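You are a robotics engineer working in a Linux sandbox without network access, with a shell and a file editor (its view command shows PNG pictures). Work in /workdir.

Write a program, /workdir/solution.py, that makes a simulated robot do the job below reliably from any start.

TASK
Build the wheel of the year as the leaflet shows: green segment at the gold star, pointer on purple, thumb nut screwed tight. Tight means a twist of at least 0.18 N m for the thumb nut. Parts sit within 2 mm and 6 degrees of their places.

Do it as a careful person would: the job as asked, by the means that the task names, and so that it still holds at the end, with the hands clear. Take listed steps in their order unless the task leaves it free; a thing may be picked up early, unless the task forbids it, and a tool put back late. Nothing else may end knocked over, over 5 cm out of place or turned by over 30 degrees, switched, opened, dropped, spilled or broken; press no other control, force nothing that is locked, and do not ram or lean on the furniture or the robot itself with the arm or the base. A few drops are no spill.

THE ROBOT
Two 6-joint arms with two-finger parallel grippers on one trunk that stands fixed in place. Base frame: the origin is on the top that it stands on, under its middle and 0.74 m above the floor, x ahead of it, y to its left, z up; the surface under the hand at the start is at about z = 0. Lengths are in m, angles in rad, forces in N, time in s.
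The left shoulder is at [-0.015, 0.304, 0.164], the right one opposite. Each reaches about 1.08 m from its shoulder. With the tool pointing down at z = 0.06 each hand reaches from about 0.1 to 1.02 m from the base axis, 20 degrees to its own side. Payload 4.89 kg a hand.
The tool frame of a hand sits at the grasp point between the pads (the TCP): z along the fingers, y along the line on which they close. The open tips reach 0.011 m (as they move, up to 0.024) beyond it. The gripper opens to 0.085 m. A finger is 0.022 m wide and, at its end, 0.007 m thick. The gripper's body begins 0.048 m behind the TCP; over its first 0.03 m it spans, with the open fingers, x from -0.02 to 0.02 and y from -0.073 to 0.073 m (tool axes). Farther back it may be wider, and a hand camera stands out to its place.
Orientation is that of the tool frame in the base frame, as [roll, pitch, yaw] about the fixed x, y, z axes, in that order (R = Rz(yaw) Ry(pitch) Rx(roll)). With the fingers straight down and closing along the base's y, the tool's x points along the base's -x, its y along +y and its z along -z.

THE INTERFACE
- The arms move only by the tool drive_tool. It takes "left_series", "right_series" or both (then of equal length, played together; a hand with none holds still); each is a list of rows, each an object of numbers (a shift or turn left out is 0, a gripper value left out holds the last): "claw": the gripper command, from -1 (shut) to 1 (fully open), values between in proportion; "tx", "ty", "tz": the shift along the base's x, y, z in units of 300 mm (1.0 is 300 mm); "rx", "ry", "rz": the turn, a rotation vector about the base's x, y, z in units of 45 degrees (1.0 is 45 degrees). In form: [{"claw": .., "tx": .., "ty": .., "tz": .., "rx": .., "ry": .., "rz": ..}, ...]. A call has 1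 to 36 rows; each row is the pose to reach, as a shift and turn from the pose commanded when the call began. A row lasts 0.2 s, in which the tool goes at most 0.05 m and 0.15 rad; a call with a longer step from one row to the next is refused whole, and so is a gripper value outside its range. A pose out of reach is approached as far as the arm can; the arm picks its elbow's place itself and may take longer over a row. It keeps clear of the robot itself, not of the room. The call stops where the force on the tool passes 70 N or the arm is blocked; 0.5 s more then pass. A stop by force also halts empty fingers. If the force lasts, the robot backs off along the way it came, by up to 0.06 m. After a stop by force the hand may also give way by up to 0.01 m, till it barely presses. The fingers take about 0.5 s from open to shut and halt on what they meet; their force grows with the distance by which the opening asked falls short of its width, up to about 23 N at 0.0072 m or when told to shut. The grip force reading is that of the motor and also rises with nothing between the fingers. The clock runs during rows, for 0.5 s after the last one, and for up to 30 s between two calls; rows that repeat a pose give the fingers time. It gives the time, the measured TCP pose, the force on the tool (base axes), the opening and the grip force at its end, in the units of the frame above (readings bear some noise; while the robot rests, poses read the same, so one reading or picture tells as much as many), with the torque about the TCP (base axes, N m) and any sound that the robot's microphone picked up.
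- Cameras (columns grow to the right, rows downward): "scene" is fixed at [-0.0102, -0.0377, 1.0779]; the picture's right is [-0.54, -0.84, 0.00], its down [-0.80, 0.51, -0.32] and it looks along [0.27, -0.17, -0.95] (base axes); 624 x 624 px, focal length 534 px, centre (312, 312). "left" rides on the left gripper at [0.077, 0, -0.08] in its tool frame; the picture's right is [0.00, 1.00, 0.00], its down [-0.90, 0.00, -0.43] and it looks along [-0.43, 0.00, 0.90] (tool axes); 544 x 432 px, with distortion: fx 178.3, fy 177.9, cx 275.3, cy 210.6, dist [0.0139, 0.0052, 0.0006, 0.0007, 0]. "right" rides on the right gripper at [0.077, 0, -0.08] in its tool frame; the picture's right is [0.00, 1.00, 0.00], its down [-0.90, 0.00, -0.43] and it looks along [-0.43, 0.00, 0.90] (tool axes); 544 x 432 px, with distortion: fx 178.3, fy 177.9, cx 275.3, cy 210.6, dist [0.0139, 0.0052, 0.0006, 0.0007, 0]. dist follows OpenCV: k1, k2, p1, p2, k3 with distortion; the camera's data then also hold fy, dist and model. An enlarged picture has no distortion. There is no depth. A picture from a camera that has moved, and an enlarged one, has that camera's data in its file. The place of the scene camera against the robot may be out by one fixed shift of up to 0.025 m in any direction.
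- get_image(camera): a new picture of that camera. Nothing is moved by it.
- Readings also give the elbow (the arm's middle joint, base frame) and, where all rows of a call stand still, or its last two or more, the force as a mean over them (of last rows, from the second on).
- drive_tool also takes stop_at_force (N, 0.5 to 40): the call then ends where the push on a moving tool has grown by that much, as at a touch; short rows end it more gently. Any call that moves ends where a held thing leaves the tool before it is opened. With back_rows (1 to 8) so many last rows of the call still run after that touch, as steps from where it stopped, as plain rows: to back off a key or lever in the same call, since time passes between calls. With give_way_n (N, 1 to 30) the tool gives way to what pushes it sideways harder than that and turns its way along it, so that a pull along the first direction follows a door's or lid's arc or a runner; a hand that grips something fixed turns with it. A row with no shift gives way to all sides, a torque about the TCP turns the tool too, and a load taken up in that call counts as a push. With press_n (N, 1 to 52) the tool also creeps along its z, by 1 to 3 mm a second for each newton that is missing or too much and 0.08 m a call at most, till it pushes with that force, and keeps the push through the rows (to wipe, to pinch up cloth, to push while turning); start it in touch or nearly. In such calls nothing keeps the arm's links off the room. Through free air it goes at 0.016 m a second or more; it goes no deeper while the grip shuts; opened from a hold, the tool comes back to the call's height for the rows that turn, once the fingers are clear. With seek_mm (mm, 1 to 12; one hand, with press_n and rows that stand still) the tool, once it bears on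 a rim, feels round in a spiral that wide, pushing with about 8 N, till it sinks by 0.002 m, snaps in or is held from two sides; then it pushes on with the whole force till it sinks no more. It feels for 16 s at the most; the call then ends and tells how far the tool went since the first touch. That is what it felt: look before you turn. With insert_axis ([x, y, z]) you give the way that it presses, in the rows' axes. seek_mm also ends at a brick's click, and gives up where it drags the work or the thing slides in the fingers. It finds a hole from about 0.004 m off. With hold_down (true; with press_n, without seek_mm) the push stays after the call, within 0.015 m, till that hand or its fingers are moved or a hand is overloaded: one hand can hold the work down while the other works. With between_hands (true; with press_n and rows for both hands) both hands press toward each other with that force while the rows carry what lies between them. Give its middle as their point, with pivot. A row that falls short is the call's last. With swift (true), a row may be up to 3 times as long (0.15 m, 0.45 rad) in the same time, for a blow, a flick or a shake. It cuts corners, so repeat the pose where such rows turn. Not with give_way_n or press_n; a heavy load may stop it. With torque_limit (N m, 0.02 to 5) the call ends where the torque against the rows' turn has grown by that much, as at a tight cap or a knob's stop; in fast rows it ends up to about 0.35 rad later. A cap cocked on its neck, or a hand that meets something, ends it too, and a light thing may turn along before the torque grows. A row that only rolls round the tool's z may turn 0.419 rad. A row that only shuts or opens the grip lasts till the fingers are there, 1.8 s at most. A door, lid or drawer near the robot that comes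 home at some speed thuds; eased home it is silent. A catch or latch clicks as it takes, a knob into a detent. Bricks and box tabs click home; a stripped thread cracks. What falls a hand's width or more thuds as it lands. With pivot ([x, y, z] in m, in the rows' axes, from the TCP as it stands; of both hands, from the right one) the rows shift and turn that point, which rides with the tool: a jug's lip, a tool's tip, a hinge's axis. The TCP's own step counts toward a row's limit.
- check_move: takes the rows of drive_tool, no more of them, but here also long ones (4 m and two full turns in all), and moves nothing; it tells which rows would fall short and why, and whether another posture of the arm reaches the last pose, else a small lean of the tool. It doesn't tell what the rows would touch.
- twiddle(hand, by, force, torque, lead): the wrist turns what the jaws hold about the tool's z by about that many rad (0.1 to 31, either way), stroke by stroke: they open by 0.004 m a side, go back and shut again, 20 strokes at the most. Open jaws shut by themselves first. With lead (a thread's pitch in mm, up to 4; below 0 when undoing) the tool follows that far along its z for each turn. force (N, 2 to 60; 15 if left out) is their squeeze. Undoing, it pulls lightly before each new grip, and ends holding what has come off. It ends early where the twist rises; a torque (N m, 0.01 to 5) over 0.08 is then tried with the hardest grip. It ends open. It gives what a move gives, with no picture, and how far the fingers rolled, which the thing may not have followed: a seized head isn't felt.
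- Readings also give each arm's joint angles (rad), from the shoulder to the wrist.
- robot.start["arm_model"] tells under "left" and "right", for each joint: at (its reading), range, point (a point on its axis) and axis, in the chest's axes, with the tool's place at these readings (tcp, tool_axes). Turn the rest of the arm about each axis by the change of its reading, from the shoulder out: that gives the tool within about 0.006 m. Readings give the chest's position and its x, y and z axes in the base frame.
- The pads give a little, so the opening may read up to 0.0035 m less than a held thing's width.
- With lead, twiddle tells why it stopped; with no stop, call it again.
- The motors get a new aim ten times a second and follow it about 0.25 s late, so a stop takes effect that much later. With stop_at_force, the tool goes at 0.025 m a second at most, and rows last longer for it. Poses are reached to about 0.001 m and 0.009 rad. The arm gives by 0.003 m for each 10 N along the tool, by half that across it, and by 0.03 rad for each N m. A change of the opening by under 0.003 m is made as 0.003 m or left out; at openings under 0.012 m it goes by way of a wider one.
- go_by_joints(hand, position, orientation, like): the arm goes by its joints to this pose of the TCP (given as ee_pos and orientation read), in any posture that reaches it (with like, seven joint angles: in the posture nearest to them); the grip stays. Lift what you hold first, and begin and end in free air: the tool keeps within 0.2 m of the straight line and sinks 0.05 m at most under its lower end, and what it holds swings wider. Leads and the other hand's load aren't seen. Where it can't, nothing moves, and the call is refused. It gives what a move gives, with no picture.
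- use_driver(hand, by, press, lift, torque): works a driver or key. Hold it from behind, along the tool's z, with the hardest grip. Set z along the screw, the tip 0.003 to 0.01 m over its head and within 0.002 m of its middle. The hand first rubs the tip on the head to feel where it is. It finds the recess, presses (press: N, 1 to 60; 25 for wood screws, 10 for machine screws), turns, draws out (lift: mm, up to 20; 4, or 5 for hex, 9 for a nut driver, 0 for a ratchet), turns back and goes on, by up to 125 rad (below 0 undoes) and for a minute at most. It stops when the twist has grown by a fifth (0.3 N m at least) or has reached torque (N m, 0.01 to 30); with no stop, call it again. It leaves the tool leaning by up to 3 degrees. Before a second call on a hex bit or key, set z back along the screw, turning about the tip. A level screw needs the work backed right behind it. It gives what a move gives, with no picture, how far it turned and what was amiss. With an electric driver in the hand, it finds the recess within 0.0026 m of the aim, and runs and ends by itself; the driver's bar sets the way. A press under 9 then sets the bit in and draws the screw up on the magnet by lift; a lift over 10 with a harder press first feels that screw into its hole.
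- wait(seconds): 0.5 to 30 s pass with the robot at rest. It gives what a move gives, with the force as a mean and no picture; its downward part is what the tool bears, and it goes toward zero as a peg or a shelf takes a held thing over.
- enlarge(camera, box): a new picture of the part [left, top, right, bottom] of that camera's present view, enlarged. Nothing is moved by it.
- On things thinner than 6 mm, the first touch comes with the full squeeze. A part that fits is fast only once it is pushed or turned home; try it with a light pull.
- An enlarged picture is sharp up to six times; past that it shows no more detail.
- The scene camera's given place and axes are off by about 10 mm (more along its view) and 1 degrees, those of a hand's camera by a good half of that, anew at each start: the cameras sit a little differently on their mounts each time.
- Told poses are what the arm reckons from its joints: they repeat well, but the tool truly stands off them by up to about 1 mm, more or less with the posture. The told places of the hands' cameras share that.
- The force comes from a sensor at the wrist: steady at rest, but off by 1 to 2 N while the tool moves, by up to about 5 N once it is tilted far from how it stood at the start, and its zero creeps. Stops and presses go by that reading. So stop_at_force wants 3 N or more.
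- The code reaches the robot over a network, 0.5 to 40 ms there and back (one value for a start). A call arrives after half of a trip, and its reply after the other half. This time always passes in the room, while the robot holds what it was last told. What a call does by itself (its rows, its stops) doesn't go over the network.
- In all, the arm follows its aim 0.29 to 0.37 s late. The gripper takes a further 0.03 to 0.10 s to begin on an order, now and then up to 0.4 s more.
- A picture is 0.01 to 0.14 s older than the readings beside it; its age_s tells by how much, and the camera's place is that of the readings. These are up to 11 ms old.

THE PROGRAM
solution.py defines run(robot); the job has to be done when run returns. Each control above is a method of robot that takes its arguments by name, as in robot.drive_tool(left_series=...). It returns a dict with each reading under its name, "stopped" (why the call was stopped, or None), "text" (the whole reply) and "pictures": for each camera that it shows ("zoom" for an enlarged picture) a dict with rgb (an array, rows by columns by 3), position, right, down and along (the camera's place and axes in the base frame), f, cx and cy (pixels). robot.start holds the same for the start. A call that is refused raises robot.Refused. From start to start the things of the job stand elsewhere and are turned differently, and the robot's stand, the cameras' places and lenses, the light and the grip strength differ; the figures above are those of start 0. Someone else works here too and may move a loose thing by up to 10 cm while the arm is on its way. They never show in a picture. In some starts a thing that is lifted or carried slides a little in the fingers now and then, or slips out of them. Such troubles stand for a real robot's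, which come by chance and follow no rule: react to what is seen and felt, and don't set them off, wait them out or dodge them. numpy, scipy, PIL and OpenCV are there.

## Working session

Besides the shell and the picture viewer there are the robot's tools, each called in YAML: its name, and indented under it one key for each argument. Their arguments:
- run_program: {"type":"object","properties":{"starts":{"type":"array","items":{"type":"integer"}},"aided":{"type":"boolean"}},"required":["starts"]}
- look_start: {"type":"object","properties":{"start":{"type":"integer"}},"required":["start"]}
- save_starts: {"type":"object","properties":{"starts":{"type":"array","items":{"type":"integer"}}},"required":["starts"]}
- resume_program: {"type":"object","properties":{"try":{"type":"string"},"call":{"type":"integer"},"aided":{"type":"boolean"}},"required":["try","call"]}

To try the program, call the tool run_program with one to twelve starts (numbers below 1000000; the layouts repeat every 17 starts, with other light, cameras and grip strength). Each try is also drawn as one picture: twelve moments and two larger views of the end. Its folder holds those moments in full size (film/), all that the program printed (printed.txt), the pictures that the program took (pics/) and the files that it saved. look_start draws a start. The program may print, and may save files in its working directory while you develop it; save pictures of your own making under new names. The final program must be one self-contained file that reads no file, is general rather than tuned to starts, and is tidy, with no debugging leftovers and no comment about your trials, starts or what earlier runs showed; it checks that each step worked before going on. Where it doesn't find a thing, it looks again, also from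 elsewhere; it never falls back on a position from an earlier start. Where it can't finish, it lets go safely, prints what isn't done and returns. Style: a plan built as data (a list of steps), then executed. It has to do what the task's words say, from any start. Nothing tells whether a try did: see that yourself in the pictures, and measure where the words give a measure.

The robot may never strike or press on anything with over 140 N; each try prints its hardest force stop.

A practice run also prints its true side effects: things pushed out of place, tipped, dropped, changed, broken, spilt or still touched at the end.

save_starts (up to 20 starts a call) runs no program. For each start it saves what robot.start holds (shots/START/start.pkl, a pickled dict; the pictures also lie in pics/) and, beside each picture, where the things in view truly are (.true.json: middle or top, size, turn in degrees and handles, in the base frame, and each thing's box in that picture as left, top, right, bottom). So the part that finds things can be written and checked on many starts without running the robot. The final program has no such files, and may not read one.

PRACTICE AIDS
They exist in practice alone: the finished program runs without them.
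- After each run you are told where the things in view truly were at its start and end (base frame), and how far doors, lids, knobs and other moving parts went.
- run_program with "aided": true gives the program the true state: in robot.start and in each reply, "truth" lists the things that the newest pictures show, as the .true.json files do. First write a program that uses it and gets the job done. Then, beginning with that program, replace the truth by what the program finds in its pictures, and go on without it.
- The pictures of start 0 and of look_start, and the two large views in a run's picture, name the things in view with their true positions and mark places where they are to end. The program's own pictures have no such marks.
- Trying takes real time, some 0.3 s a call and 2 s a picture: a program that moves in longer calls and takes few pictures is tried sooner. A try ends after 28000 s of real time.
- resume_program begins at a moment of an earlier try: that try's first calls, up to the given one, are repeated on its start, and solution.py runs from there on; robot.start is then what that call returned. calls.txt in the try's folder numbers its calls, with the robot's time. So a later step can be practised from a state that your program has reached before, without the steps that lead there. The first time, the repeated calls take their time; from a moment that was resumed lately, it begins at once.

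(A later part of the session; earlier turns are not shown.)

```bash
cd /workdir; ls; cat build.sh; wc -l src/*.py; cat src/a_head.py src/b_shapes.py
```

```text
__pycache__
build.sh
cal1.pkl
cal1.py
col.pkl
dbg.py
dbg_drop.py
dbg_flip.py
dbg_gap.py
dbg_torque.py
e1.py
e2.py
e3.py
ed.py
err9.pkl
ex1.py
fin.py
kin.py
meas.py
meas2.py
parts.py
pics
runs
shots
slips.py
solution.py
src
src_v2
src_v3
src_v4
src_v5
src_v6
start0
summ.py
t1.py
t10.py
t11.py
t12.py
t13.py
t14.py
t15.py
t16.py
t17.py
t18.py
t19.py
t2.py
t20.py
t21.py
t22.py
t22b.py
t23.py
t24.py
t25.py
t26.py
t3.py
t4.py
t5.py
t6.py
t7.py
t8.py
t9.py
tab.py
view
vt.py
xlib.py
#!/bin/sh
cd /workdir
cat src/[a-z]_*.py > solution.py
[ "$1" = final ] || cat dbg.py >> solution.py
python3 -m pyflakes solution.py 2>/dev/null; python3 -m py_compile solution.py; wc -l solution.py
  113 src/a_head.py
  193 src/b_shapes.py
  177 src/c_vision.py
  168 src/d_arm.py
  206 src/e_bench.py
  488 src/f_job.py
 1345 total
"""Builds the wheel of the year: eight segments, the pointer and the thumb nut.

One arm works at a time while the other is parked behind its own base. Each hand camera is first
calibrated on the slate disc. Parts are found by their outlines, measured again in the fingers,
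lined up with the disc in the same picture, set down under a force guard and then inspected.
"""
from collections import Counter
from copy import copy
from dataclasses import dataclass, field
from functools import cached_property
from itertools import product

import cv2
import numpy as np
from scipy import fft, ndimage
from scipy.optimize import least_squares, linear_sum_assignment
from scipy.spatial.transform import Rotation

# The wheel, clockwise from the gold star.
COLOURS = ("green", "white", "yellow", "pink", "orange", "red", "blue", "purple")

PLAN = [
    ("get_ready",),
    ("survey", "left"),
    ("survey", "right"),
    *[("mount", colour) for colour in COLOURS],
    ("inspect", *COLOURS),
    ("mount", "pointer"),
    ("mount", "nut"),
    ("tighten",),
    ("inspect", *COLOURS, "pointer", "nut"),
    ("withdraw",),
]


class Setback(Exception):
    """A step went wrong, but may work on another attempt."""


class OutOfReach(Setback):
    """The arm has no way to a pose."""


class Impasse(Exception):
    """A step went wrong, and another attempt would not help."""


# ---------------------------------------------------------------- poses (4 x 4 matrices)

def shift(x=0.0, y=0.0, z=0.0):
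    pose = np.eye(4)
    pose[:3, 3] = x, y, z
    return pose


def turn(x=0.0, y=0.0, z=0.0):
    pose = np.eye(4)
    pose[:3, :3] = Rotation.from_rotvec([x, y, z]).as_matrix()
    return pose


def nudge(vector):
    """The pose for three shifts and a rotation vector."""
    return shift(*vector[:3]) @ turn(*vector[3:])


def inverse(pose):
    return np.linalg.inv(pose)


def apply(pose, points):
    return np.asarray(points) @ pose[:3, :3].T + pose[:3, 3]


def rotation_between(start, end):
    """The rotation vector, in base axes, that takes one pose's attitude to another's."""
    return Rotation.from_matrix(end[:3, :3] @ start[:3, :3].T).as_rotvec()


def distance(a, b):
    return np.linalg.norm(a[:3, 3] - b[:3, 3])


def gap(a, b):
    """The level distance between two poses."""
    return np.linalg.norm(a[:2, 3] - b[:2, 3])


def tilt(pose):
    return np.arccos(np.clip(pose[2, 2], -1, 1))


def heading(pose):
    return np.arctan2(pose[1, 0], pose[0, 0])


def wrap(angle):
    return (angle + np.pi) % (2 * np.pi) - np.pi


def on_table(pose):
    return shift(*pose[:2, 3]) @ turn(z=heading(pose))


def is_raised(pose):
    return pose[2, 3] > 0.005


def at_height(pose, z):
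    return shift(z=z - pose[2, 3]) @ pose


DOWN = np.diag([-1.0, 1.0, -1.0, 1.0])


# ---------------------------------------------------------------- shapes of the things

def circle(radius, x=0.0, y=0.0, count=16, start=0.0):
    angles = start + np.arange(count) * 2 * np.pi / count
    return np.c_[x + radius * np.cos(angles), y + radius * np.sin(angles)]


def edge(polygon, z, spacing=0.002, foot=False):
    """Points along an anticlockwise polygon, as rows of place, outward normal, foot flag and direction.

    The edge at a thing's foot is only seen where its normal faces the camera.
    """
    rows = []
    for a, b in zip(polygon, np.roll(polygon, -1, axis=0)):
        length = np.linalg.norm(b - a)
        count = max(1, round(length / spacing))
        x, y = (b - a) / length
        rows += [(*(a + (b - a) * (i + 0.5) / count), z, y, -x, 0, foot, x, y, 0) for i in range(count)]
    return np.array(rows)


@dataclass(eq=False)
class Shape:
    """A part as it lies on the table, with its origin on its underside."""
    outline: np.ndarray
    height: float
    edges: np.ndarray
    turns: np.ndarray
    credit: float = 0.0        # added to the quality of its fits
    profile: tuple = (1,) * 5  # the share of its width along y that it has, from foot to top

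    @property
    def radius(self):
        return np.linalg.norm(self.outline, axis=1).max()

    @cached_property
    def walls(self):
        levels = zip(np.linspace(0, self.height, len(self.profile)), self.profile)
        return np.vstack([edge(self.outline, z, 0.001)[:, :3] * (1, share, 1) for z, share in levels])

    @property
    def corners(self):
        return np.vstack([np.c_[self.outline, np.full(len(self.outline), z)] for z in (0, self.height)])


DISC_RADIUS, DISC_TOP, PEG_TOP, HUB_TOP, STUD_TOP = 0.125, 0.016, 0.0283, 0.033, 0.054
SLOT_RADIUS, MARK_RADIUS, PEG_RADIAL, PEG_ACROSS = 0.077, 0.1127, 0.088, 0.021
SLOT_ANGLE = np.pi / 4
ALL_TURNS = np.radians(np.arange(0, 360, 5))


def segment_shape():
    arc = np.linspace(0.3865, -0.3865, 13)
    outline = np.vstack([[(-0.0210, 0.052), (0.0210, 0.052)], 0.102 * np.c_[np.sin(arc), np.cos(arc)]])
    outline -= 0, SLOT_RADIUS
    holes = [edge(circle(0.0033, x, PEG_RADIAL - SLOT_RADIUS), 0.016) for x in (-PEG_ACROSS, PEG_ACROSS)]
    edges = [edge(outline, 0.016), edge(outline, 0.0002, 0.004, foot=True), *holes]
    return Shape(outline, 0.016, np.vstack(edges), ALL_TURNS)


def pointer_shape(hole, spacing=0.002, credit=0.0):
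    arc = np.linspace(1.335, 2 * np.pi - 1.335, 21)
    outline = np.vstack([[(0.066, -0.002), (0.066, 0.002)], np.c_[0.0176 * np.cos(arc), 0.0178 * np.sin(arc)]])
    edges = [edge(outline, 0.010), edge(circle(hole, count=8, start=np.pi / 8), 0.010, spacing)]
    return Shape(outline, 0.010, np.vstack(edges), ALL_TURNS, credit)


def nut_shape(face):
    edges = [edge(circle(face, count=32), 0.017), edge(circle(0.0146, count=32), 0.0, 0.004, foot=True),
             edge(circle(0.0042, count=24), 0.017)]
    return Shape(circle(0.0148, count=32), 0.017, np.vstack(edges), np.zeros(1))


def nut_on_side_shape():
    """Its axis lies along x. The flanks mirror the table and are often not to be seen, hence the credit."""
    outline = np.array([(1, -1), (1, 1), (-1, 1), (-1, -1)]) * (0.0085, 0.0148)
    ends = [(0.0085 * end, radius * y, 0.0145 + radius * z, end, 0, 0, radius * z < 0.006, 0, z, -y)
            for end, (radius, count) in product((-1, 1), ((0.0136, 32), (0.0042, 16)))
            for y, z in circle(1.0, count=count) if radius * z > -0.008]
    flanks = [(x, 0.0148 * side, 0.0145, 0, side, 0, 0, 1, 0, 0)
              for side, x in product((-1, 1), np.linspace(-0.006, 0.006, 5))]
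    profile = tuple(np.sqrt(1 - np.linspace(-1, 1, 9) ** 2))
    return Shape(outline, 0.029, np.array(ends + flanks), ALL_TURNS[:36], 0.15, profile)


def rim_shape():
    edges = [edge(circle(DISC_RADIUS, count=120), DISC_TOP - 0.001, 0.01),
             edge(circle(0.025, count=32), HUB_TOP, 0.01)]
    return Shape(circle(DISC_RADIUS, count=32), DISC_TOP - 0.001, np.vstack(edges), np.zeros(1))


def disc_shape():
    rim = rim_shape()
    star = np.tile([0.0108, 0.0043], 5)[:, None] * circle(1.0, count=10) + (MARK_RADIUS, 0)
    edges = [rim.edges, edge(star, DISC_TOP, 0.003)]
    for slot in range(8):
        frame = turn(z=slot * SLOT_ANGLE)
        if slot:
            edges.append(edge(circle(0.0018, *apply(frame, (MARK_RADIUS, 0, 0))[:2], count=12), DISC_TOP))
        for across in (-PEG_ACROSS, PEG_ACROSS):
            edges.append(edge(circle(0.0016, *apply(frame, (PEG_RADIAL, across, 0))[:2], count=8), PEG_TOP))
    return Shape(rim.outline, rim.height, np.vstack(edges), rim.turns)


SEGMENT, RIM, DISC = segment_shape(), rim_shape(), disc_shape()
# Turned over, the nut shows a wider face, and the pointer a chamfer whose inner edge looks like the plain hole.
POINTER, POINTER_OVER = pointer_shape(hole=0.0101), pointer_shape(hole=0.0117, spacing=0.001, credit=0.17)
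NUT, NUT_OVER, NUT_ON_SIDE = nut_shape(face=0.01345), nut_shape(face=0.014), nut_on_side_shape()
SHAPES = {**dict.fromkeys(COLOURS, SEGMENT), "pointer": POINTER, "nut": NUT}

# All the ways in which a part of each shape may lie after a fall.
LIES = {shape: lies for lies in ((SEGMENT,), (POINTER, POINTER_OVER), (NUT, NUT_OVER, NUT_ON_SIDE)) for shape in lies}

# Where each part belongs, in the disc's frame (x toward the star).
SEATS = {colour: turn(z=-slot * SLOT_ANGLE) @ shift(SLOT_RADIUS, 0, DISC_TOP) @ turn(z=-np.pi / 2)
         for slot, colour in enumerate(COLOURS)}
SEATS["pointer"] = turn(z=-COLOURS.index("purple") * SLOT_ANGLE) @ shift(z=HUB_TOP)
SEATS["nut"] = shift(z=HUB_TOP + POINTER.height)


# ---------------------------------------------------------------- the hand

FULL_OPENING, EMPTY = 0.085, 0.004


def finger_reach(opening):
    """How far the fingertips stand beyond the TCP; the fingers swing on links as they open."""
    return 0.057 * np.sqrt(1 - (opening / 0.114 - 0.094) ** 2) - 0.0327


def gripper_blocks(opening):
    """The corners, in the tool frame, of blocks that enclose the fingers and their links."""
    tip, inner = finger_reach(opening), opening / 2
    blocks = [list(product((-0.02, 0.02), (-0.04, 0.04), (-0.07, -0.056)))]
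    for side in (-1, 1):
        pad = [(x, side * y, z) for x in (-0.0115, 0.0115)
               for y, z in ((inner, tip), (inner + 0.009, tip), (inner + 0.016, tip - 0.04), (inner, tip - 0.04))]
        links = [(x, side * y, z) for x in (-0.019, 0.019)
                 for y, z in ((inner - 0.002, tip - 0.04), (inner + 0.03, tip - 0.03), (0.078, -0.07), (0.012, -0.07))]
        blocks += [pad, links]
    return [np.array(block) for block in blocks]


# Balls (x, y, z, radius in the tool frame) that stand for the fingers, links, camera and wrist.
HAND_BALLS = np.array([(0, -0.03, 0, 0.02), (0, 0.03, 0, 0.02), (0, -0.05, -0.06, 0.023), (0, 0.05, -0.06, 0.023),
                       (0.077, 0, -0.085, 0.03), (0, 0, -0.13, 0.045), (0, 0, -0.22, 0.055), (0, 0, -0.28, 0.05)])
CLUTTER_TOP = 0.29
SPINS = np.arange(16) * np.pi / 8


class Grip:
    """A way to take a part. Spin turns the hand, and lean raises its camera.

    The tips stay just off a floor, which is given in the part's frame and is usually its underside.
    """

    def __init__(self, shape, spin=0.0, lean=0.0, floor=shift(), play=0.014):
        walls = apply(inverse(floor), shape.walls)

        def between(twist=0.0, slide=0.0, above=-1.0):
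            points = apply(turn(z=-spin - twist), walls)
            return points[(abs(points[:, 0] - slide) < 0.011) & (points[:, 2] > above)]

        def width(points):
            return np.ptp(points[:, 1]) if len(points) else 0.0

        low, high = between().min(axis=0), between().max(axis=0)
        self.spin, self.lean, self.up = spin, lean, floor[:3, 2]
        self.width, self.height = high[1] - low[1], high[2]
        # How much farther the pads could close if the part twisted or slid a little.
        self.wobble = self.width - min(width(between(twist, slide, above=0.005))
                                       for twist, slide in product((-0.1, 0, 0.1), (-0.004, 0, 0.004)))
        self.opening = min(self.width + play, FULL_OPENING)
        self.can_seat = lean == 0 if shape is NUT else abs(np.sin(spin)) < 0.01
        pad_height = 0.0022 + 0.008 * np.cos(lean) + 0.011 * np.sin(lean)
        self.pose = (floor @ turn(z=spin) @ shift(0, (low[1] + high[1]) / 2, pad_height) @ turn(y=lean)
                     @ DOWN @ shift(z=0.008 - finger_reach(self.width)))


def grips_of(shape):
    grips = [Grip(shape, *angles) for angles in product(SPINS, np.radians([0, 15, 30, 42]))]
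    return [grip for grip in grips if grip.width < FULL_OPENING - 0.007]


def pinches_of(shape, pose):
    """Upright grips, all along a part that has fallen between hub and segments, on what stands out of the gap."""
    middles = [apply(pose, (x, 0, shape.height / 2)) for x in np.arange(0, shape.outline[:, 0].max(), 0.015)]
    floors = [inverse(pose) @ shift(x, y, HUB_TOP - 0.0015) @ turn(z=heading(pose)) for x, y, _ in middles]
    grips = [Grip(shape, spin, 0.0, floor, play=0.008) for spin, floor in product(SPINS, floors)]
    # To lay a steeper part level, the hand would have to roll into the table.
    return [grip for grip in grips if grip.height > 0.007 and grip.opening < FULL_OPENING and tilt(pose) < 0.95]
```

```bash
cd /workdir; cat src/c_vision.py
```

```text
# ---------------------------------------------------------------- seeing

# How far a fit may stray from its guess: three shifts and three turns in the part's frame.
IN_PLANE = np.array([1e-2, 1e-2, 3e-5, 1e-4, 1e-4, 0.2])
IN_FINGERS = np.array([1e-2, 1e-2, 1e-2, 1e-3, 0.2, 0.2])
UP_AND_DOWN = np.array([1e-4, 1e-4, 1e-2, 1e-4, 1e-4, 1e-4])
LEVEL = np.array([1e-2, 1e-2, 1e-2, 1e-4, 1e-4, 0.2])
FREE = np.array([1e-2, 1e-2, 1e-2, 0.2, 0.2, 0.2])


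def chroma(rgb):
    """Hue and saturation as one complex number."""
    rgb = np.asarray(rgb, float)
    return rgb @ np.exp(2j * np.pi / 3 * np.arange(3)) / np.maximum(rgb.max(axis=-1), 1)


def told_camera(picture):
    pose = shift(*picture["position"])
    pose[:3, :3] = Rotation.from_matrix(np.c_[picture["right"], picture["down"], picture["along"]]).as_matrix()
    return pose


class View:
    """An undistorted picture of a hand camera, with the parts that the gripper hides masked."""

    def __init__(self, picture, arm):
        self.told = told_camera(picture)
        self.camera, self.table_colour = self.told @ arm.mount_error, arm.table_colour
        self.f, self.centre = picture["f"], np.array([picture["cx"], picture["cy"]]) - 0.5
        self.rgb = np.ascontiguousarray(picture["rgb"][..., :3])
        self.level = self.rgb.astype(np.float32) + 30
        self.tone = np.log(self.level)
        self.clear = np.zeros(self.rgb.shape[:2], np.uint8)
        self.clear[3:-3, 3:-3] = 1
        for block in gripper_blocks(arm.opening):
            self.hide(apply(arm.pose, block))

    def project(self, points):
        local = apply(inverse(self.camera), points)
        return self.f * local[..., :2] / np.maximum(local[..., 2:], 1e-3) + self.centre

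    def hide(self, corners):
        hull = cv2.convexHull(np.round(self.project(corners)).astype(np.int32))
        cv2.fillConvexPoly(self.clear, hull, 0)

    def without(self, *things):
        """The same view with these things (shape, pose) masked as well."""
        view = copy(self)
        view.clear = self.clear.copy()
        for shape, pose in things:
            view.hide(apply(pose, shape.corners))
        return view

    @staticmethod
    def pick(image, pixels):
        pixels = np.clip(pixels, -9, 9999).astype(np.float32)
        grid = pixels.reshape(len(pixels), -1, 2)
        values = cv2.remap(image, grid, None, cv2.INTER_LINEAR, borderMode=cv2.BORDER_REPLICATE)
        return values.reshape(pixels.shape[:-1] + image.shape[2:])

    def sees(self, points):
        return self.pick(self.clear, self.project(points)) > 0

    def colours(self, points):
        """The colours at those of the points that are in sight."""
        return self.pick(self.rgb, self.project(points))[self.sees(points)].astype(float)

    def shows_table(self, points):
        return abs(chroma(self.pick(self.rgb, self.project(points))) - self.table_colour) < 0.13

    def pixel_size(self, point):
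        return max(apply(inverse(self.camera), point)[2], 0.02) / self.f

    def edges_near(self, pixels, normals, reach):
        """The offset to the nearest clear edge along each normal, in pixels, and its strength."""
        offsets = np.arange(-reach - 2, reach + 2.01, 0.5)
        line = pixels[:, None] + offsets[:, None] * normals[:, None]
        along = normals[:, None, ::-1] * (1, -1)
        profile = sum(self.pick(self.level, line + side * along) for side in (-1, 0, 1))
        profile /= profile.mean(axis=1, keepdims=True)
        slope = 2 * np.linalg.norm(ndimage.gaussian_filter1d(profile, 1.6, axis=1, order=1), axis=2)
        before, middle, after = slope[:, 3:-5], slope[:, 4:-4], slope[:, 5:-3]
        strength = middle ** 2 / (middle ** 2 + 0.05 ** 2) * (middle >= before) * (middle > after)
        merit = strength * middle ** 0.25 * np.exp(-0.5 * (offsets[4:-4] / (0.7 * reach)) ** 2)
        best = np.arange(len(pixels)), merit.argmax(axis=1)
        bend = np.minimum(before[best] - 2 * middle[best] + after[best], -1e-9)
        fraction = np.clip(0.5 * (before[best] - after[best]) / bend, -0.5, 0.5)
        return offsets[4:-4][best[1]] + 0.5 * fraction, strength[best]


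def edge_terms(view, shape, pose, reach):
    """Linearised distances from a shape's visible edges to those in the picture."""
    points, normals = apply(pose, shape.edges[:, :3]), shape.edges[:, 3:6] @ pose[:3, :3].T
    sight = view.camera[:3, 3] - points
    facing = (sight * normals).sum(axis=1) / np.linalg.norm(sight, axis=1)
    keep = view.sees(points) & ((shape.edges[:, 6] == 0) | (facing > 0.15))
    if keep.sum() < 8:
        return np.zeros((0, 6)), np.zeros(0), np.zeros(0)
    points, pixels = points[keep], view.project(points[keep])
    along = view.project(points + 1e-4 * shape.edges[keep, 7:] @ pose[:3, :3].T) - pixels
    across = along[:, ::-1] * (1, -1) / np.linalg.norm(along, axis=1, keepdims=True)
    size = view.pixel_size(pose[:3, 3])
    offsets, strength = view.edges_near(pixels, across, max(reach / size, 1.5))
    moved = [view.project(apply(pose @ nudge(1e-5 * axis), shape.edges[keep, :3])) for axis in np.eye(6)]
    slopes = np.stack([((m - pixels) * across).sum(axis=1) / 1e-5 for m in moved], axis=1)
    return slopes * size, offsets * size, strength


def fit(views, shape, guess, leeway, reach=0.004):
    """Fits a shape's edges to the pictures. Gives its pose, and as quality the share of edges that match."""
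    pose = guess
    fine = max(0.0003, 0.6 * min(view.pixel_size(guess[:3, 3]) for view in views))
    for scale in np.r_[np.geomspace(max(reach, 2 * fine), 2 * fine, 7), 2 * fine, 2 * fine]:
        slopes, offsets, strength = map(np.concatenate, zip(*(edge_terms(v, shape, pose, scale) for v in views)))
        if len(offsets) < 20:
            return guess, 0.0
        relative = inverse(guess) @ pose
        strayed = np.r_[relative[:3, 3], rotation_between(np.eye(4), relative)]
        stiffness = (0.3 * scale / leeway) ** 2
        step = np.zeros(6)
        for _ in range(4):
            weights = strength / (1 + ((offsets - slopes @ step) / (0.3 * scale)) ** 2) ** 2
            step = np.linalg.solve((slopes.T * weights) @ slopes + np.diag(stiffness),
                                   slopes.T @ (weights * offsets) - stiffness * strayed)
        pose = pose @ nudge(step)
    return pose, np.mean((abs(offsets) < 1.3 * fine) & (strength > 0.3)) + shape.credit


def best_fit(views, shape, guesses, leeway, reaches):
    fits = [fit(views, shape, guess, leeway, reach) for guess, reach in product(guesses, reaches)]
    return max(fits, key=lambda result: result[1])


def fit_anyhow(views, view, shape, guess):
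    """Fits a part that one of the views suggests. It is taken to lie level unless a slant fits clearly better."""
    slants = [guess] + [guess @ turn(x, y) for x, y in circle(0.3, count=4)]
    rough, _ = best_fit([view], shape, slants, FREE, [0.006])
    pose, quality = fit(views, shape, rough, FREE, 0.008)
    level = shift(*apply(pose, (0, 0, shape.height / 2))) @ turn(z=heading(pose)) @ shift(z=-shape.height / 2)
    level = fit(views, shape, level, LEVEL) if is_raised(level) else fit(views, shape, on_table(level), IN_PLANE)
    return level if level[1] > quality - 0.1 else (pose, quality)


def plane_grid(frame, half, step):
    axis = np.arange(-round(half / step), round(half / step) + 1) * step
    x, y = np.meshgrid(axis, axis, indexing="ij")
    return axis, apply(frame, np.stack([x, y, np.zeros_like(x)], axis=-1))


def candidates(view, shape, frame, half, count, turns=None):
    """The poses within a square on the frame's x-y plane where the shape's outline matches best."""
    turns = shape.turns if turns is None else turns
    step = np.clip(half / 100, 0.001, 0.0016)
    top = shape.edges[(shape.edges[:, 6] == 0) & (shape.edges[:, 2] <= shape.height)]
    axis, points = plane_grid(frame @ shift(z=top[:, 2].mean()), half + shape.radius, step)
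    blur = max(0.01, 0.4 * step / view.pixel_size(frame[:3, 3]))
    flat = view.pick(cv2.GaussianBlur(view.tone, (0, 0), blur), view.project(points))
    slope = (ndimage.gaussian_filter(flat, (1, 1, 0), order=(1, 0, 0))
             + 1j * ndimage.gaussian_filter(flat, (1, 1, 0), order=(0, 1, 0)))
    directions = (slope ** 2).sum(axis=2) / ((abs(slope) ** 2).sum(axis=2) + 0.04 ** 2) * view.sees(points)
    size = [fft.next_fast_len(len(axis))] * 2
    spectrum = fft.fft2(directions.astype(np.complex64), size)
    best, best_turn = np.zeros((2, *directions.shape))
    for angle in turns:
        cells = np.round(apply(turn(z=angle), top[:, :3])[:, :2] / step).astype(int)
        kernel = np.zeros(size, np.complex64)
        np.add.at(kernel, tuple(cells.T), ((top[:, 3] + 1j * top[:, 4]) * np.exp(1j * angle)) ** 2 / len(top))
        score = fft.ifft2(spectrum * fft.fft2(kernel).conj()).real[:len(axis), :len(axis)]
        best_turn[score > best] = angle
        best = np.maximum(best, score)
    inside = abs(axis) <= half
    best *= np.outer(inside, inside) * (best == ndimage.maximum_filter(best, 9))
    order = np.argsort(-best, axis=None)[:count]
    return [frame @ shift(axis[i], axis[j]) @ turn(z=best_turn[i, j])
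            for i, j in zip(*np.unravel_index(order, best.shape)) if best[i, j] > 0.3]
```

```bash
cd /workdir; cat src/d_arm.py src/e_bench.py
```

```text
# ---------------------------------------------------------------- moving

WRIST_OFFSET = 0.134  # the tool stands this far beside the plane of its arm
HIGH = 0.34           # with the TCP this high, the hand clears everything on the table
MOST_ROLL = 2.93      # leaves the wrist some room for corrections before its stop

# The way to the parking place, between the arm's base and the mast: inward bearing, radius.
PARKING = ((0.9, 0.36), (1.55, 0.258), (2.85, 0.258), (3.1, 0.45))


class Arm:
    """One arm with its gripper and camera."""

    def __init__(self, robot, side):
        self.robot, self.side, self.sign = robot, side, 1 if side == "left" else -1
        self.base = np.add(robot.start["arm_model"][side]["point"][0], robot.start["chest position"])[:2]
        self.read(robot.start)
        self.lens = robot.start["pictures"][side]
        self.camera_mount = inverse(self.pose) @ told_camera(self.lens)
        self.mount_error, self.table_colour = np.eye(4), None
        self.parked = self.laden = False
        self.blocked_at = []

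    def read(self, reply):
        self.pose = shift(*reply[f"{self.side}_ee_pos"])
        self.pose[:3, :3] = Rotation.from_euler("xyz", reply[f"{self.side}_orientation"]).as_matrix()
        self.opening = reply[f"{self.side}_width"]
        return reply

    def look(self, centre, half):
        """An enlarged picture of a level square."""
        height, width = self.lens["rgb"].shape[:2]
        square = np.array(list(product((-half, half), (-half, half), (0, 0.03))))
        local = apply(inverse(self.pose @ self.camera_mount @ self.mount_error), centre[:3, 3] + square)
        pixels = self.lens["f"] * local[:, :2] / np.maximum(local[:, 2:], 0.01) + (self.lens["cx"], self.lens["cy"])
        low, high = (np.clip(p, 0, (width, height)).astype(int) for p in (pixels.min(axis=0), pixels.max(axis=0)))
        if (high - low).min() < 20:
            raise Setback("the place to look at is out of sight")
        picture = self.robot.enlarge(camera=self.side, box=[*low.tolist(), *high.tolist()])["pictures"]["zoom"]
        return View(picture, self)

    def plane(self, bearing, radius):
        """The heading of the arm's plane for a TCP at this bearing and radius."""
        return bearing + self.sign * np.arcsin(min(WRIST_OFFSET / radius, 1))

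    def polar(self, pose):
        """A pose as bearing and radius about the base, height, wrist roll and lean (x, y)."""
        x, y = pose[:2, 3] - self.base
        bearing, radius = wrap(np.arctan2(y, x) + self.sign) - self.sign, np.hypot(x, y)
        upright = pose @ DOWN
        lean = np.array([-upright[1, 2], upright[0, 2]]) / np.sinc(tilt(upright) / np.pi)
        roll = wrap(heading(turn(*-lean) @ upright) - self.plane(bearing, radius))
        return np.array([bearing, radius, pose[2, 3], roll, *lean])

    def cartesian(self, polar):
        bearing, radius, z, roll, *lean = polar
        x, y = self.base + radius * np.array([np.cos(bearing), np.sin(bearing)])
        return shift(x, y, z) @ turn(*lean) @ turn(z=self.plane(bearing, radius) + roll) @ DOWN

    def path(self, waypoints, stride=1.0):
        """Poses a row apart along polar waypoints, so that the wrist never passes its stop."""
        poses = []
        for a, b in zip(waypoints, waypoints[1:]):
            samples = [self.cartesian(polar) for polar in np.linspace(a, b, 9)]
            length = max(distance(p, q) for p, q in zip(samples, samples[1:]))
            angle = max(np.linalg.norm(rotation_between(p, q)) for p, q in zip(samples, samples[1:]))
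            rows = 8 * max(length / (0.024 if self.laden else 0.045), angle / 0.135)
            poses += [self.cartesian(polar) for polar in np.linspace(a, b, int(np.ceil(rows / stride)) + 1)[1:]]
        return poses

    def rows(self, poses):
        rows, last = [], np.zeros(3)
        for pose in poses:
            vector = rotation_between(self.pose, pose)
            the_long_way = vector * (1 - 2 * np.pi / max(np.linalg.norm(vector), 1e-9))
            last = min(vector, the_long_way, key=lambda option: np.linalg.norm(option - last))
            values = np.r_[(pose[:3, 3] - self.pose[:3, 3]) / 0.3, last / (np.pi / 4)]
            rows.append(dict(zip(("tx", "ty", "tz", "rx", "ry", "rz"), values.tolist())))
        return rows

    def can_follow(self, waypoints):
        waypoints = [self.polar(self.pose), *waypoints]
        poses = self.path(waypoints)
        if any(distance(pose, place) < 0.025 for pose, place in product(poses[1:], self.blocked_at)):
            return False
        stride = len(poses) / (36 - len(waypoints))
        try:
            reply = self.robot.check_move(**{f"{self.side}_series": self.rows(self.path(waypoints, max(stride, 1)))})
        except self.robot.Refused:
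            return False
        return "every row is in reach" in reply["text"]

    def drive(self, poses, opening=None, **options):
        claw = {} if opening is None else {"claw": float(np.clip(2 * opening / FULL_OPENING - 1, -1, 1))}
        rows = [{**row, **claw} for row in self.rows(poses)]
        stopped = self.read(self.robot.drive_tool(**{f"{self.side}_series": rows}, **options))["stopped"] or ""
        if self.laden and (self.opening < EMPTY or "left the tool" in stopped):
            raise Setback("the part has slipped from the fingers")
        return stopped

    def follow(self, waypoints):
        """Goes along polar waypoints. If the hand does not arrive, it backs off and shuns that place."""
        poses = [self.pose, *self.path([self.polar(self.pose), *waypoints])]
        for first in range(1, len(poses), 34):
            stretch = poses[first:first + 34]
            if self.drive(stretch + stretch[-1:]) or distance(stretch[-1], self.pose) > 0.008:
                self.blocked_at.append(self.pose)
                reached = np.argmin([distance(pose, self.pose) for pose in poses])
                for pose in poses[:reached][:-4:-1]:
                    self.glide(pose)
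                raise OutOfReach(f"the {self.side} hand was held up on its way")

    def glide(self, target, step=0.03, **options):
        """A short straight move. Gives the reason if it was stopped."""
        move, vector = target[:3, 3] - self.pose[:3, 3], rotation_between(self.pose, target)
        count = min(int(max(np.linalg.norm(move) / step, np.linalg.norm(vector) / 0.1)) + 1, 35)
        attitude = shift(*-self.pose[:3, 3]) @ self.pose
        poses = [shift(*self.pose[:3, 3] + move * share) @ turn(*vector * share) @ attitude
                 for share in np.arange(1, count + 1) / count]
        return self.drive(poses + poses[-1:], **options)

    def set_opening(self, opening):
        self.drive([self.pose], opening)

    def ways_to(self, target, floor):
        """Ways to a pose that cross the table at the floor height or above, each with its detour."""
        start, end = self.polar(self.pose), self.polar(target)
        for height, bulge in product((floor, floor + 0.02, 0.2, HIGH), (0, -0.07, 0.07, -0.14)):
            up, down = climb(start, height), climb(end, height)
            middle = (up[-1] + down[-1]) / 2 + (0, bulge, 0, 0, 0, 0)
            yield [*up, middle, *down[::-1], end], 4 * abs(height - floor) + abs(bulge)

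    def can_reach(self, *poses):
        """Whether the hand could come down from above to the first pose and go on through the rest."""
        goals = [self.polar(pose) for pose in poses]
        way = [*climb(self.polar(self.pose), HIGH), *climb(goals[0], HIGH)[::-1], *goals]
        return all(abs(goal[3]) < MOST_ROLL for goal in goals) and self.can_follow(way)

    def parking_way(self):
        return [np.array([-self.sign * bearing, radius, HIGH + 0.02, 0, 0, 0]) for bearing, radius in PARKING]

    def stand_aside(self):
        """Clears the middle of the table."""
        here = self.polar(self.pose)
        aside = np.array([-self.sign * 0.1, 0.33, HIGH + 0.02, np.clip(here[3], -2.5, 2.5), 0, 0])
        if not self.parked and abs(here - aside).max() > 0.03:
            self.follow([*climb(here, HIGH + 0.02), aside])

    def park(self):
        """Clears the arm's own side of the table as well."""
        if not self.parked:
            self.follow(climb(self.polar(self.pose), HIGH + 0.02) + self.parking_way())
            self.parked = True

    def unpark(self):
        if self.parked:
            self.follow(self.parking_way()[::-1])
            self.parked = False


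def climb(polar, height):
    """Polar waypoints up to a height: straight up at first, then within easy reach at that height."""
    height = max(height, polar[2])
    clear = np.r_[polar[:2], min(polar[2] + 0.06, height), polar[3:]]
    easy = np.clip(polar[1], 0.26, 0.96 - 0.6 * height) if height > clear[2] else polar[1]
    return [clear, np.r_[polar[0], easy, height, polar[3:]]]


# ---------------------------------------------------------------- knowing what lies where

SURE, FAIR = 0.6, 0.45  # shares of matching edges: to believe a new find, and to confirm an old one
PAINTS = {"green": (75, 130, 65), "white": (242, 228, 215), "yellow": (238, 205, 50), "pink": (245, 150, 185),
          "orange": (250, 130, 50), "red": (190, 45, 45), "blue": (55, 95, 185), "purple": (130, 65, 165)}


def find_disc(view, around, half):
    """The disc's pose, with x toward the gold star, and how well it fits."""
    leeway = FREE * (1, 1, 1, 0.1, 0.1, 1)
    spikes, notches = circle(0.005, MARK_RADIUS, count=5), circle(0.0085, MARK_RADIUS, count=5, start=np.pi / 5)
    probes = np.c_[np.vstack([spikes, notches]), np.full(10, DISC_TOP)]
    found = [(around, 0.0)]
    for guess, height in product(candidates(view, RIM, around, half, 2), (-0.005, 0.005)):
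        rim, _ = fit([view], RIM, guess @ shift(z=height), leeway, 0.008)
        poses = [rim @ turn(z=angle) for angle in np.radians(np.arange(0, 360, 0.5))]
        gold = view.pick(view.tone, view.project(np.array([apply(pose, probes) for pose in poses]))) @ (1, 0.5, -1)
        found.append(fit([view], DISC, poses[np.argmax(gold @ np.repeat([1, -1], 5))], leeway, 0.002))
    return max(found, key=lambda result: result[1])


def solve_mount(sightings):
    """The camera's mounting error and the disc's pose that explain all (view, disc pose) pairs."""
    def rays(camera, disc):
        local = apply(inverse(camera) @ disc, DISC.corners)
        return local[:, :2] / local[:, 2:]

    def residuals(x):
        disc = shift(*x[6:9]) @ turn(z=x[9])
        errors = [rays(view.told @ nudge(x[:6]), disc) - rays(view.camera, seen) for view, seen in sightings]
        return np.r_[np.ravel(errors) / 0.01, x[:3] / 0.006, x[3:6] / 0.01, x[8] / 0.0007]

    first = sightings[0][1]
    x = least_squares(residuals, np.r_[np.zeros(6), first[:2, 3], 0, heading(first)]).x
    return nudge(x[:6]), shift(*x[6:9]) @ turn(z=x[9])


@dataclass(eq=False)
class Part:
    shape: Shape
    pose: np.ndarray
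    colour: complex = 0j
    evidence: dict = field(default_factory=dict)
    seen_close: bool = False
    mounted: bool = False
    missed_grips: int = 0

    def seen(self, view, pose, quality, close=False):
        self.pose = pose
        self.evidence[tuple(view.told[:3, 3].round(2))] = quality - 0.5
        self.note_colour(view, pose, close)

    def note_colour(self, view, pose, close=False):
        """Of the colours seen on the part's face, the least washed-out is kept."""
        face = view.colours(apply(pose, edge(self.shape.outline, self.shape.height)[:, :3] * (0.8, 0.8, 1)))
        if close:
            face = face[np.argsort(-abs(chroma(face)))[:len(face) // 3]]
        if len(face) > 10:
            self.colour = max(self.colour, chroma(np.median(face, axis=0)), key=abs)
            self.seen_close |= close

    def mismatch(self, colour):
        """How unlike a paint the part looks. From afar, glare may wash any paint toward white."""
        if self.seen_close:
            return -0.5 if colour == min(COLOURS, key=lambda other: abs(self.colour - chroma(PAINTS[other]))) else 1
        glare = np.linspace(0, 1, 21) * (chroma(PAINTS["white"]) - chroma(PAINTS[colour]))
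        return (abs(self.colour - chroma(PAINTS[colour]) - glare) + 0.3 * abs(glare)).min()

    @property
    def certainty(self):
        """Above 1 for a real part. The nut's plain outline has to be seen from two places."""
        return sum(self.evidence.values()) / (0.55 if self.shape in LIES[NUT] else 0.28)


class Bench:
    """The disc, the parts, and the footprint of everything else on the table."""
    CELL = 0.005

    def __init__(self):
        self.disc = np.eye(4)
        self.parts = []
        self.axis, self.cells = plane_grid(np.eye(4), 1.0, self.CELL)
        self.seen, self.open = np.zeros((2, *self.cells.shape[:2]), bool)
        self.room = np.ones(self.seen.shape)

    def seat(self, name):
        return self.disc @ SEATS[name]

    def move_disc(self, pose):
        for part in self.parts:
            if part.mounted:
                part.pose = pose @ inverse(self.disc) @ part.pose
        self.disc = pose

    def fit_disc(self, view):
        """Brings the disc's pose up to date from a close picture. Tells whether it is still there."""
        view = view.without(*[(part.shape, part.pose) for part in self.parts if part.mounted])
        pose, quality = best_fit([view], DISC, [self.disc], IN_PLANE, (0.002, 0.004, 0.008))
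        if quality > FAIR:
            self.move_disc(pose)
        return quality > FAIR

    def part(self, name):
        """The part of this name, or None. The segments are named all together, by their colours."""
        alike = [part for part in self.parts if part.shape in LIES[SHAPES[name]] and part.certainty > 1]
        if name not in COLOURS:
            return max(alike, key=lambda part: part.certainty, default=None)
        costs = [[part.mismatch(colour) for part in alike] for colour in COLOURS]
        return {COLOURS[i]: alike[j] for i, j in zip(*linear_sum_assignment(costs)) if costs[i][j] < 0.35}.get(name)

    def others(self, part):
        return [other for other in self.parts if other is not part and other.certainty > 1]

    def footprints(self):
        return [(self.disc, DISC_RADIUS)] + [(part.pose, part.shape.radius) for part in self.parts]

    def known_at(self, shape, pose):
        alike = [part for part in self.parts if part.shape in LIES[shape]]
        return next((part for part in alike if distance(part.pose, pose) < 0.012), None)

    def add(self, part):
        self.parts.append(part)
        return part

    def scan(self, view, centre, half):
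        """Records the parts that lie on the bare table within a square."""
        for shape in (SEGMENT, POINTER, NUT):
            rim = edge(shape.outline, shape.height / 2)
            ring = rim[:, :3] + 0.015 * rim[:, 3:6]
            for guess in candidates(view, shape, centre, half, 8):
                pose, quality = fit([view], shape, guess, IN_PLANE)
                around, known = apply(pose, ring), self.known_at(shape, pose)
                sight = view.sees(around)
                if quality > SURE and sight.mean() > 0.7 and view.shows_table(around)[sight].mean() > 0.6:
                    (known or self.add(Part(shape, pose))).seen(view, pose, quality)
                elif quality > 0.85 and known:
                    known.note_colour(view, pose)

    def scan_for_stray(self, views, lies, centre, half):
        """Looks in several pictures for an unknown part. Near the disc or another part, it may lie aslant."""
        def possible(shape, pose):
            return pose[2, 3] > -0.003 and self.room_at(pose[:3, 3]) > 0.015 and not self.known_at(shape, pose)

        fits = []
        for view, shape, height in product(views[-2:], lies, (0.0, 0.018, 0.034)):
            guesses = candidates(view, shape, at_height(centre, height), half, 60)
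            for guess in [guess for guess in guesses if possible(shape, guess)][:6]:
                if any(gap(guess, pose) < radius + shape.radius for pose, radius in self.footprints()):
                    fits.append((*fit_anyhow(views, view, shape, guess), shape))
                elif height == 0:
                    fits.append((*best_fit(views, shape, [guess], IN_PLANE, (0.002, 0.004, 0.008)), shape))
        fits = [(pose, quality, shape) for pose, quality, shape in fits if possible(shape, pose)]
        pose, quality, shape = max(fits, key=lambda result: result[1], default=(centre, 0, lies[0]))
        part = Part(shape, pose)
        for view in views:
            part.seen(view, part.pose, quality)
        return self.add(part) if quality > SURE and part.certainty > 1 else None

    def map_clutter(self, view):
        """Whatever has never looked like table, disc or part is taken for something tall."""
        sight = view.sees(self.cells)
        covered = ndimage.binary_closing(sight & ~view.shows_table(self.cells), iterations=3)
        self.seen |= sight
        self.open |= ndimage.binary_erosion(sight, iterations=3) & ~ndimage.binary_fill_holes(covered)
        for pose, radius in self.footprints():
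            self.open |= np.linalg.norm(self.cells[..., :2] - pose[:2, 3], axis=2) < radius + 0.005
        clutter = ndimage.binary_opening(ndimage.binary_erosion(self.seen, iterations=3) & ~self.open, iterations=2)
        self.room = self.CELL * (ndimage.distance_transform_edt(~clutter) - ndimage.distance_transform_edt(clutter))

    def room_at(self, points):
        """The level distance from each point to the nearest clutter; below 0 within it."""
        cells = np.clip(np.round((points[..., :2] - self.axis[0]) / self.CELL).astype(int), 0, len(self.axis) - 1)
        return self.room[cells[..., 0], cells[..., 1]]

    def crowding(self, tool_poses):
        """For each pose, how far the hand would intrude on a margin round the clutter."""
        centres = np.array([apply(pose, HAND_BALLS[:, :3]) for pose in tool_poses])
        intrusion = np.maximum(HAND_BALLS[:, 3] + 0.03 - self.room_at(centres), 0)
        return ((intrusion / 0.03) ** 2 * (centres[..., 2] - HAND_BALLS[:, 3] < CLUTTER_TOP)).sum(axis=1)

    def hits_stud(self, part_poses):
        return any(gap(pose, self.disc) < 0.062 and pose[2, 3] < STUD_TOP + 0.002 for pose in part_poses)

    def obstruction(self, part, grip):
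        """How far the disc or another part would stand above the tips, where the fingers close."""
        things = [(DISC.edges, self.disc), (edge(circle(0.011), STUD_TOP), self.disc)]
        things += [(other.shape.edges[:, :3] * (share, share, 1), other.pose)
                   for other, share in product(self.others(part), (1, 0.66, 0.33))]
        points = np.vstack([apply(pose, edges[:, :3]) for edges, pose in things])
        x, y, z = apply(inverse(part.pose @ grip.pose), points).T
        between = (abs(x) < 0.013) & (abs(y) < grip.opening / 2 + 0.009)
        return np.max(finger_reach(grip.width) - z[between], initial=0)

    def free_spot(self, part, bases):
        """The nearest place on the table with room for the part and the fingers, in both arms' reach."""
        def away(point):
            return np.linalg.norm(self.cells[..., :2] - point[:2], axis=2)

        margin = part.shape.radius + 0.02
        slack = [self.room - 0.1, self.cells[..., 0] - 0.12, away(self.disc[:, 3]) - DISC_RADIUS - max(margin, 0.06)]
        slack += [0.26 - abs(away(base) - 0.53) for base in bases]
        slack += [away(other.pose[:, 3]) - other.shape.radius - margin for other in self.others(part)]
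        cost = away(part.pose[:, 3]) + 10 * np.maximum(-np.min(slack, axis=0), 0) + ~self.open
        return shift(*self.cells.reshape(-1, 3)[cost.argmin()]) @ turn(z=heading(part.pose))
```

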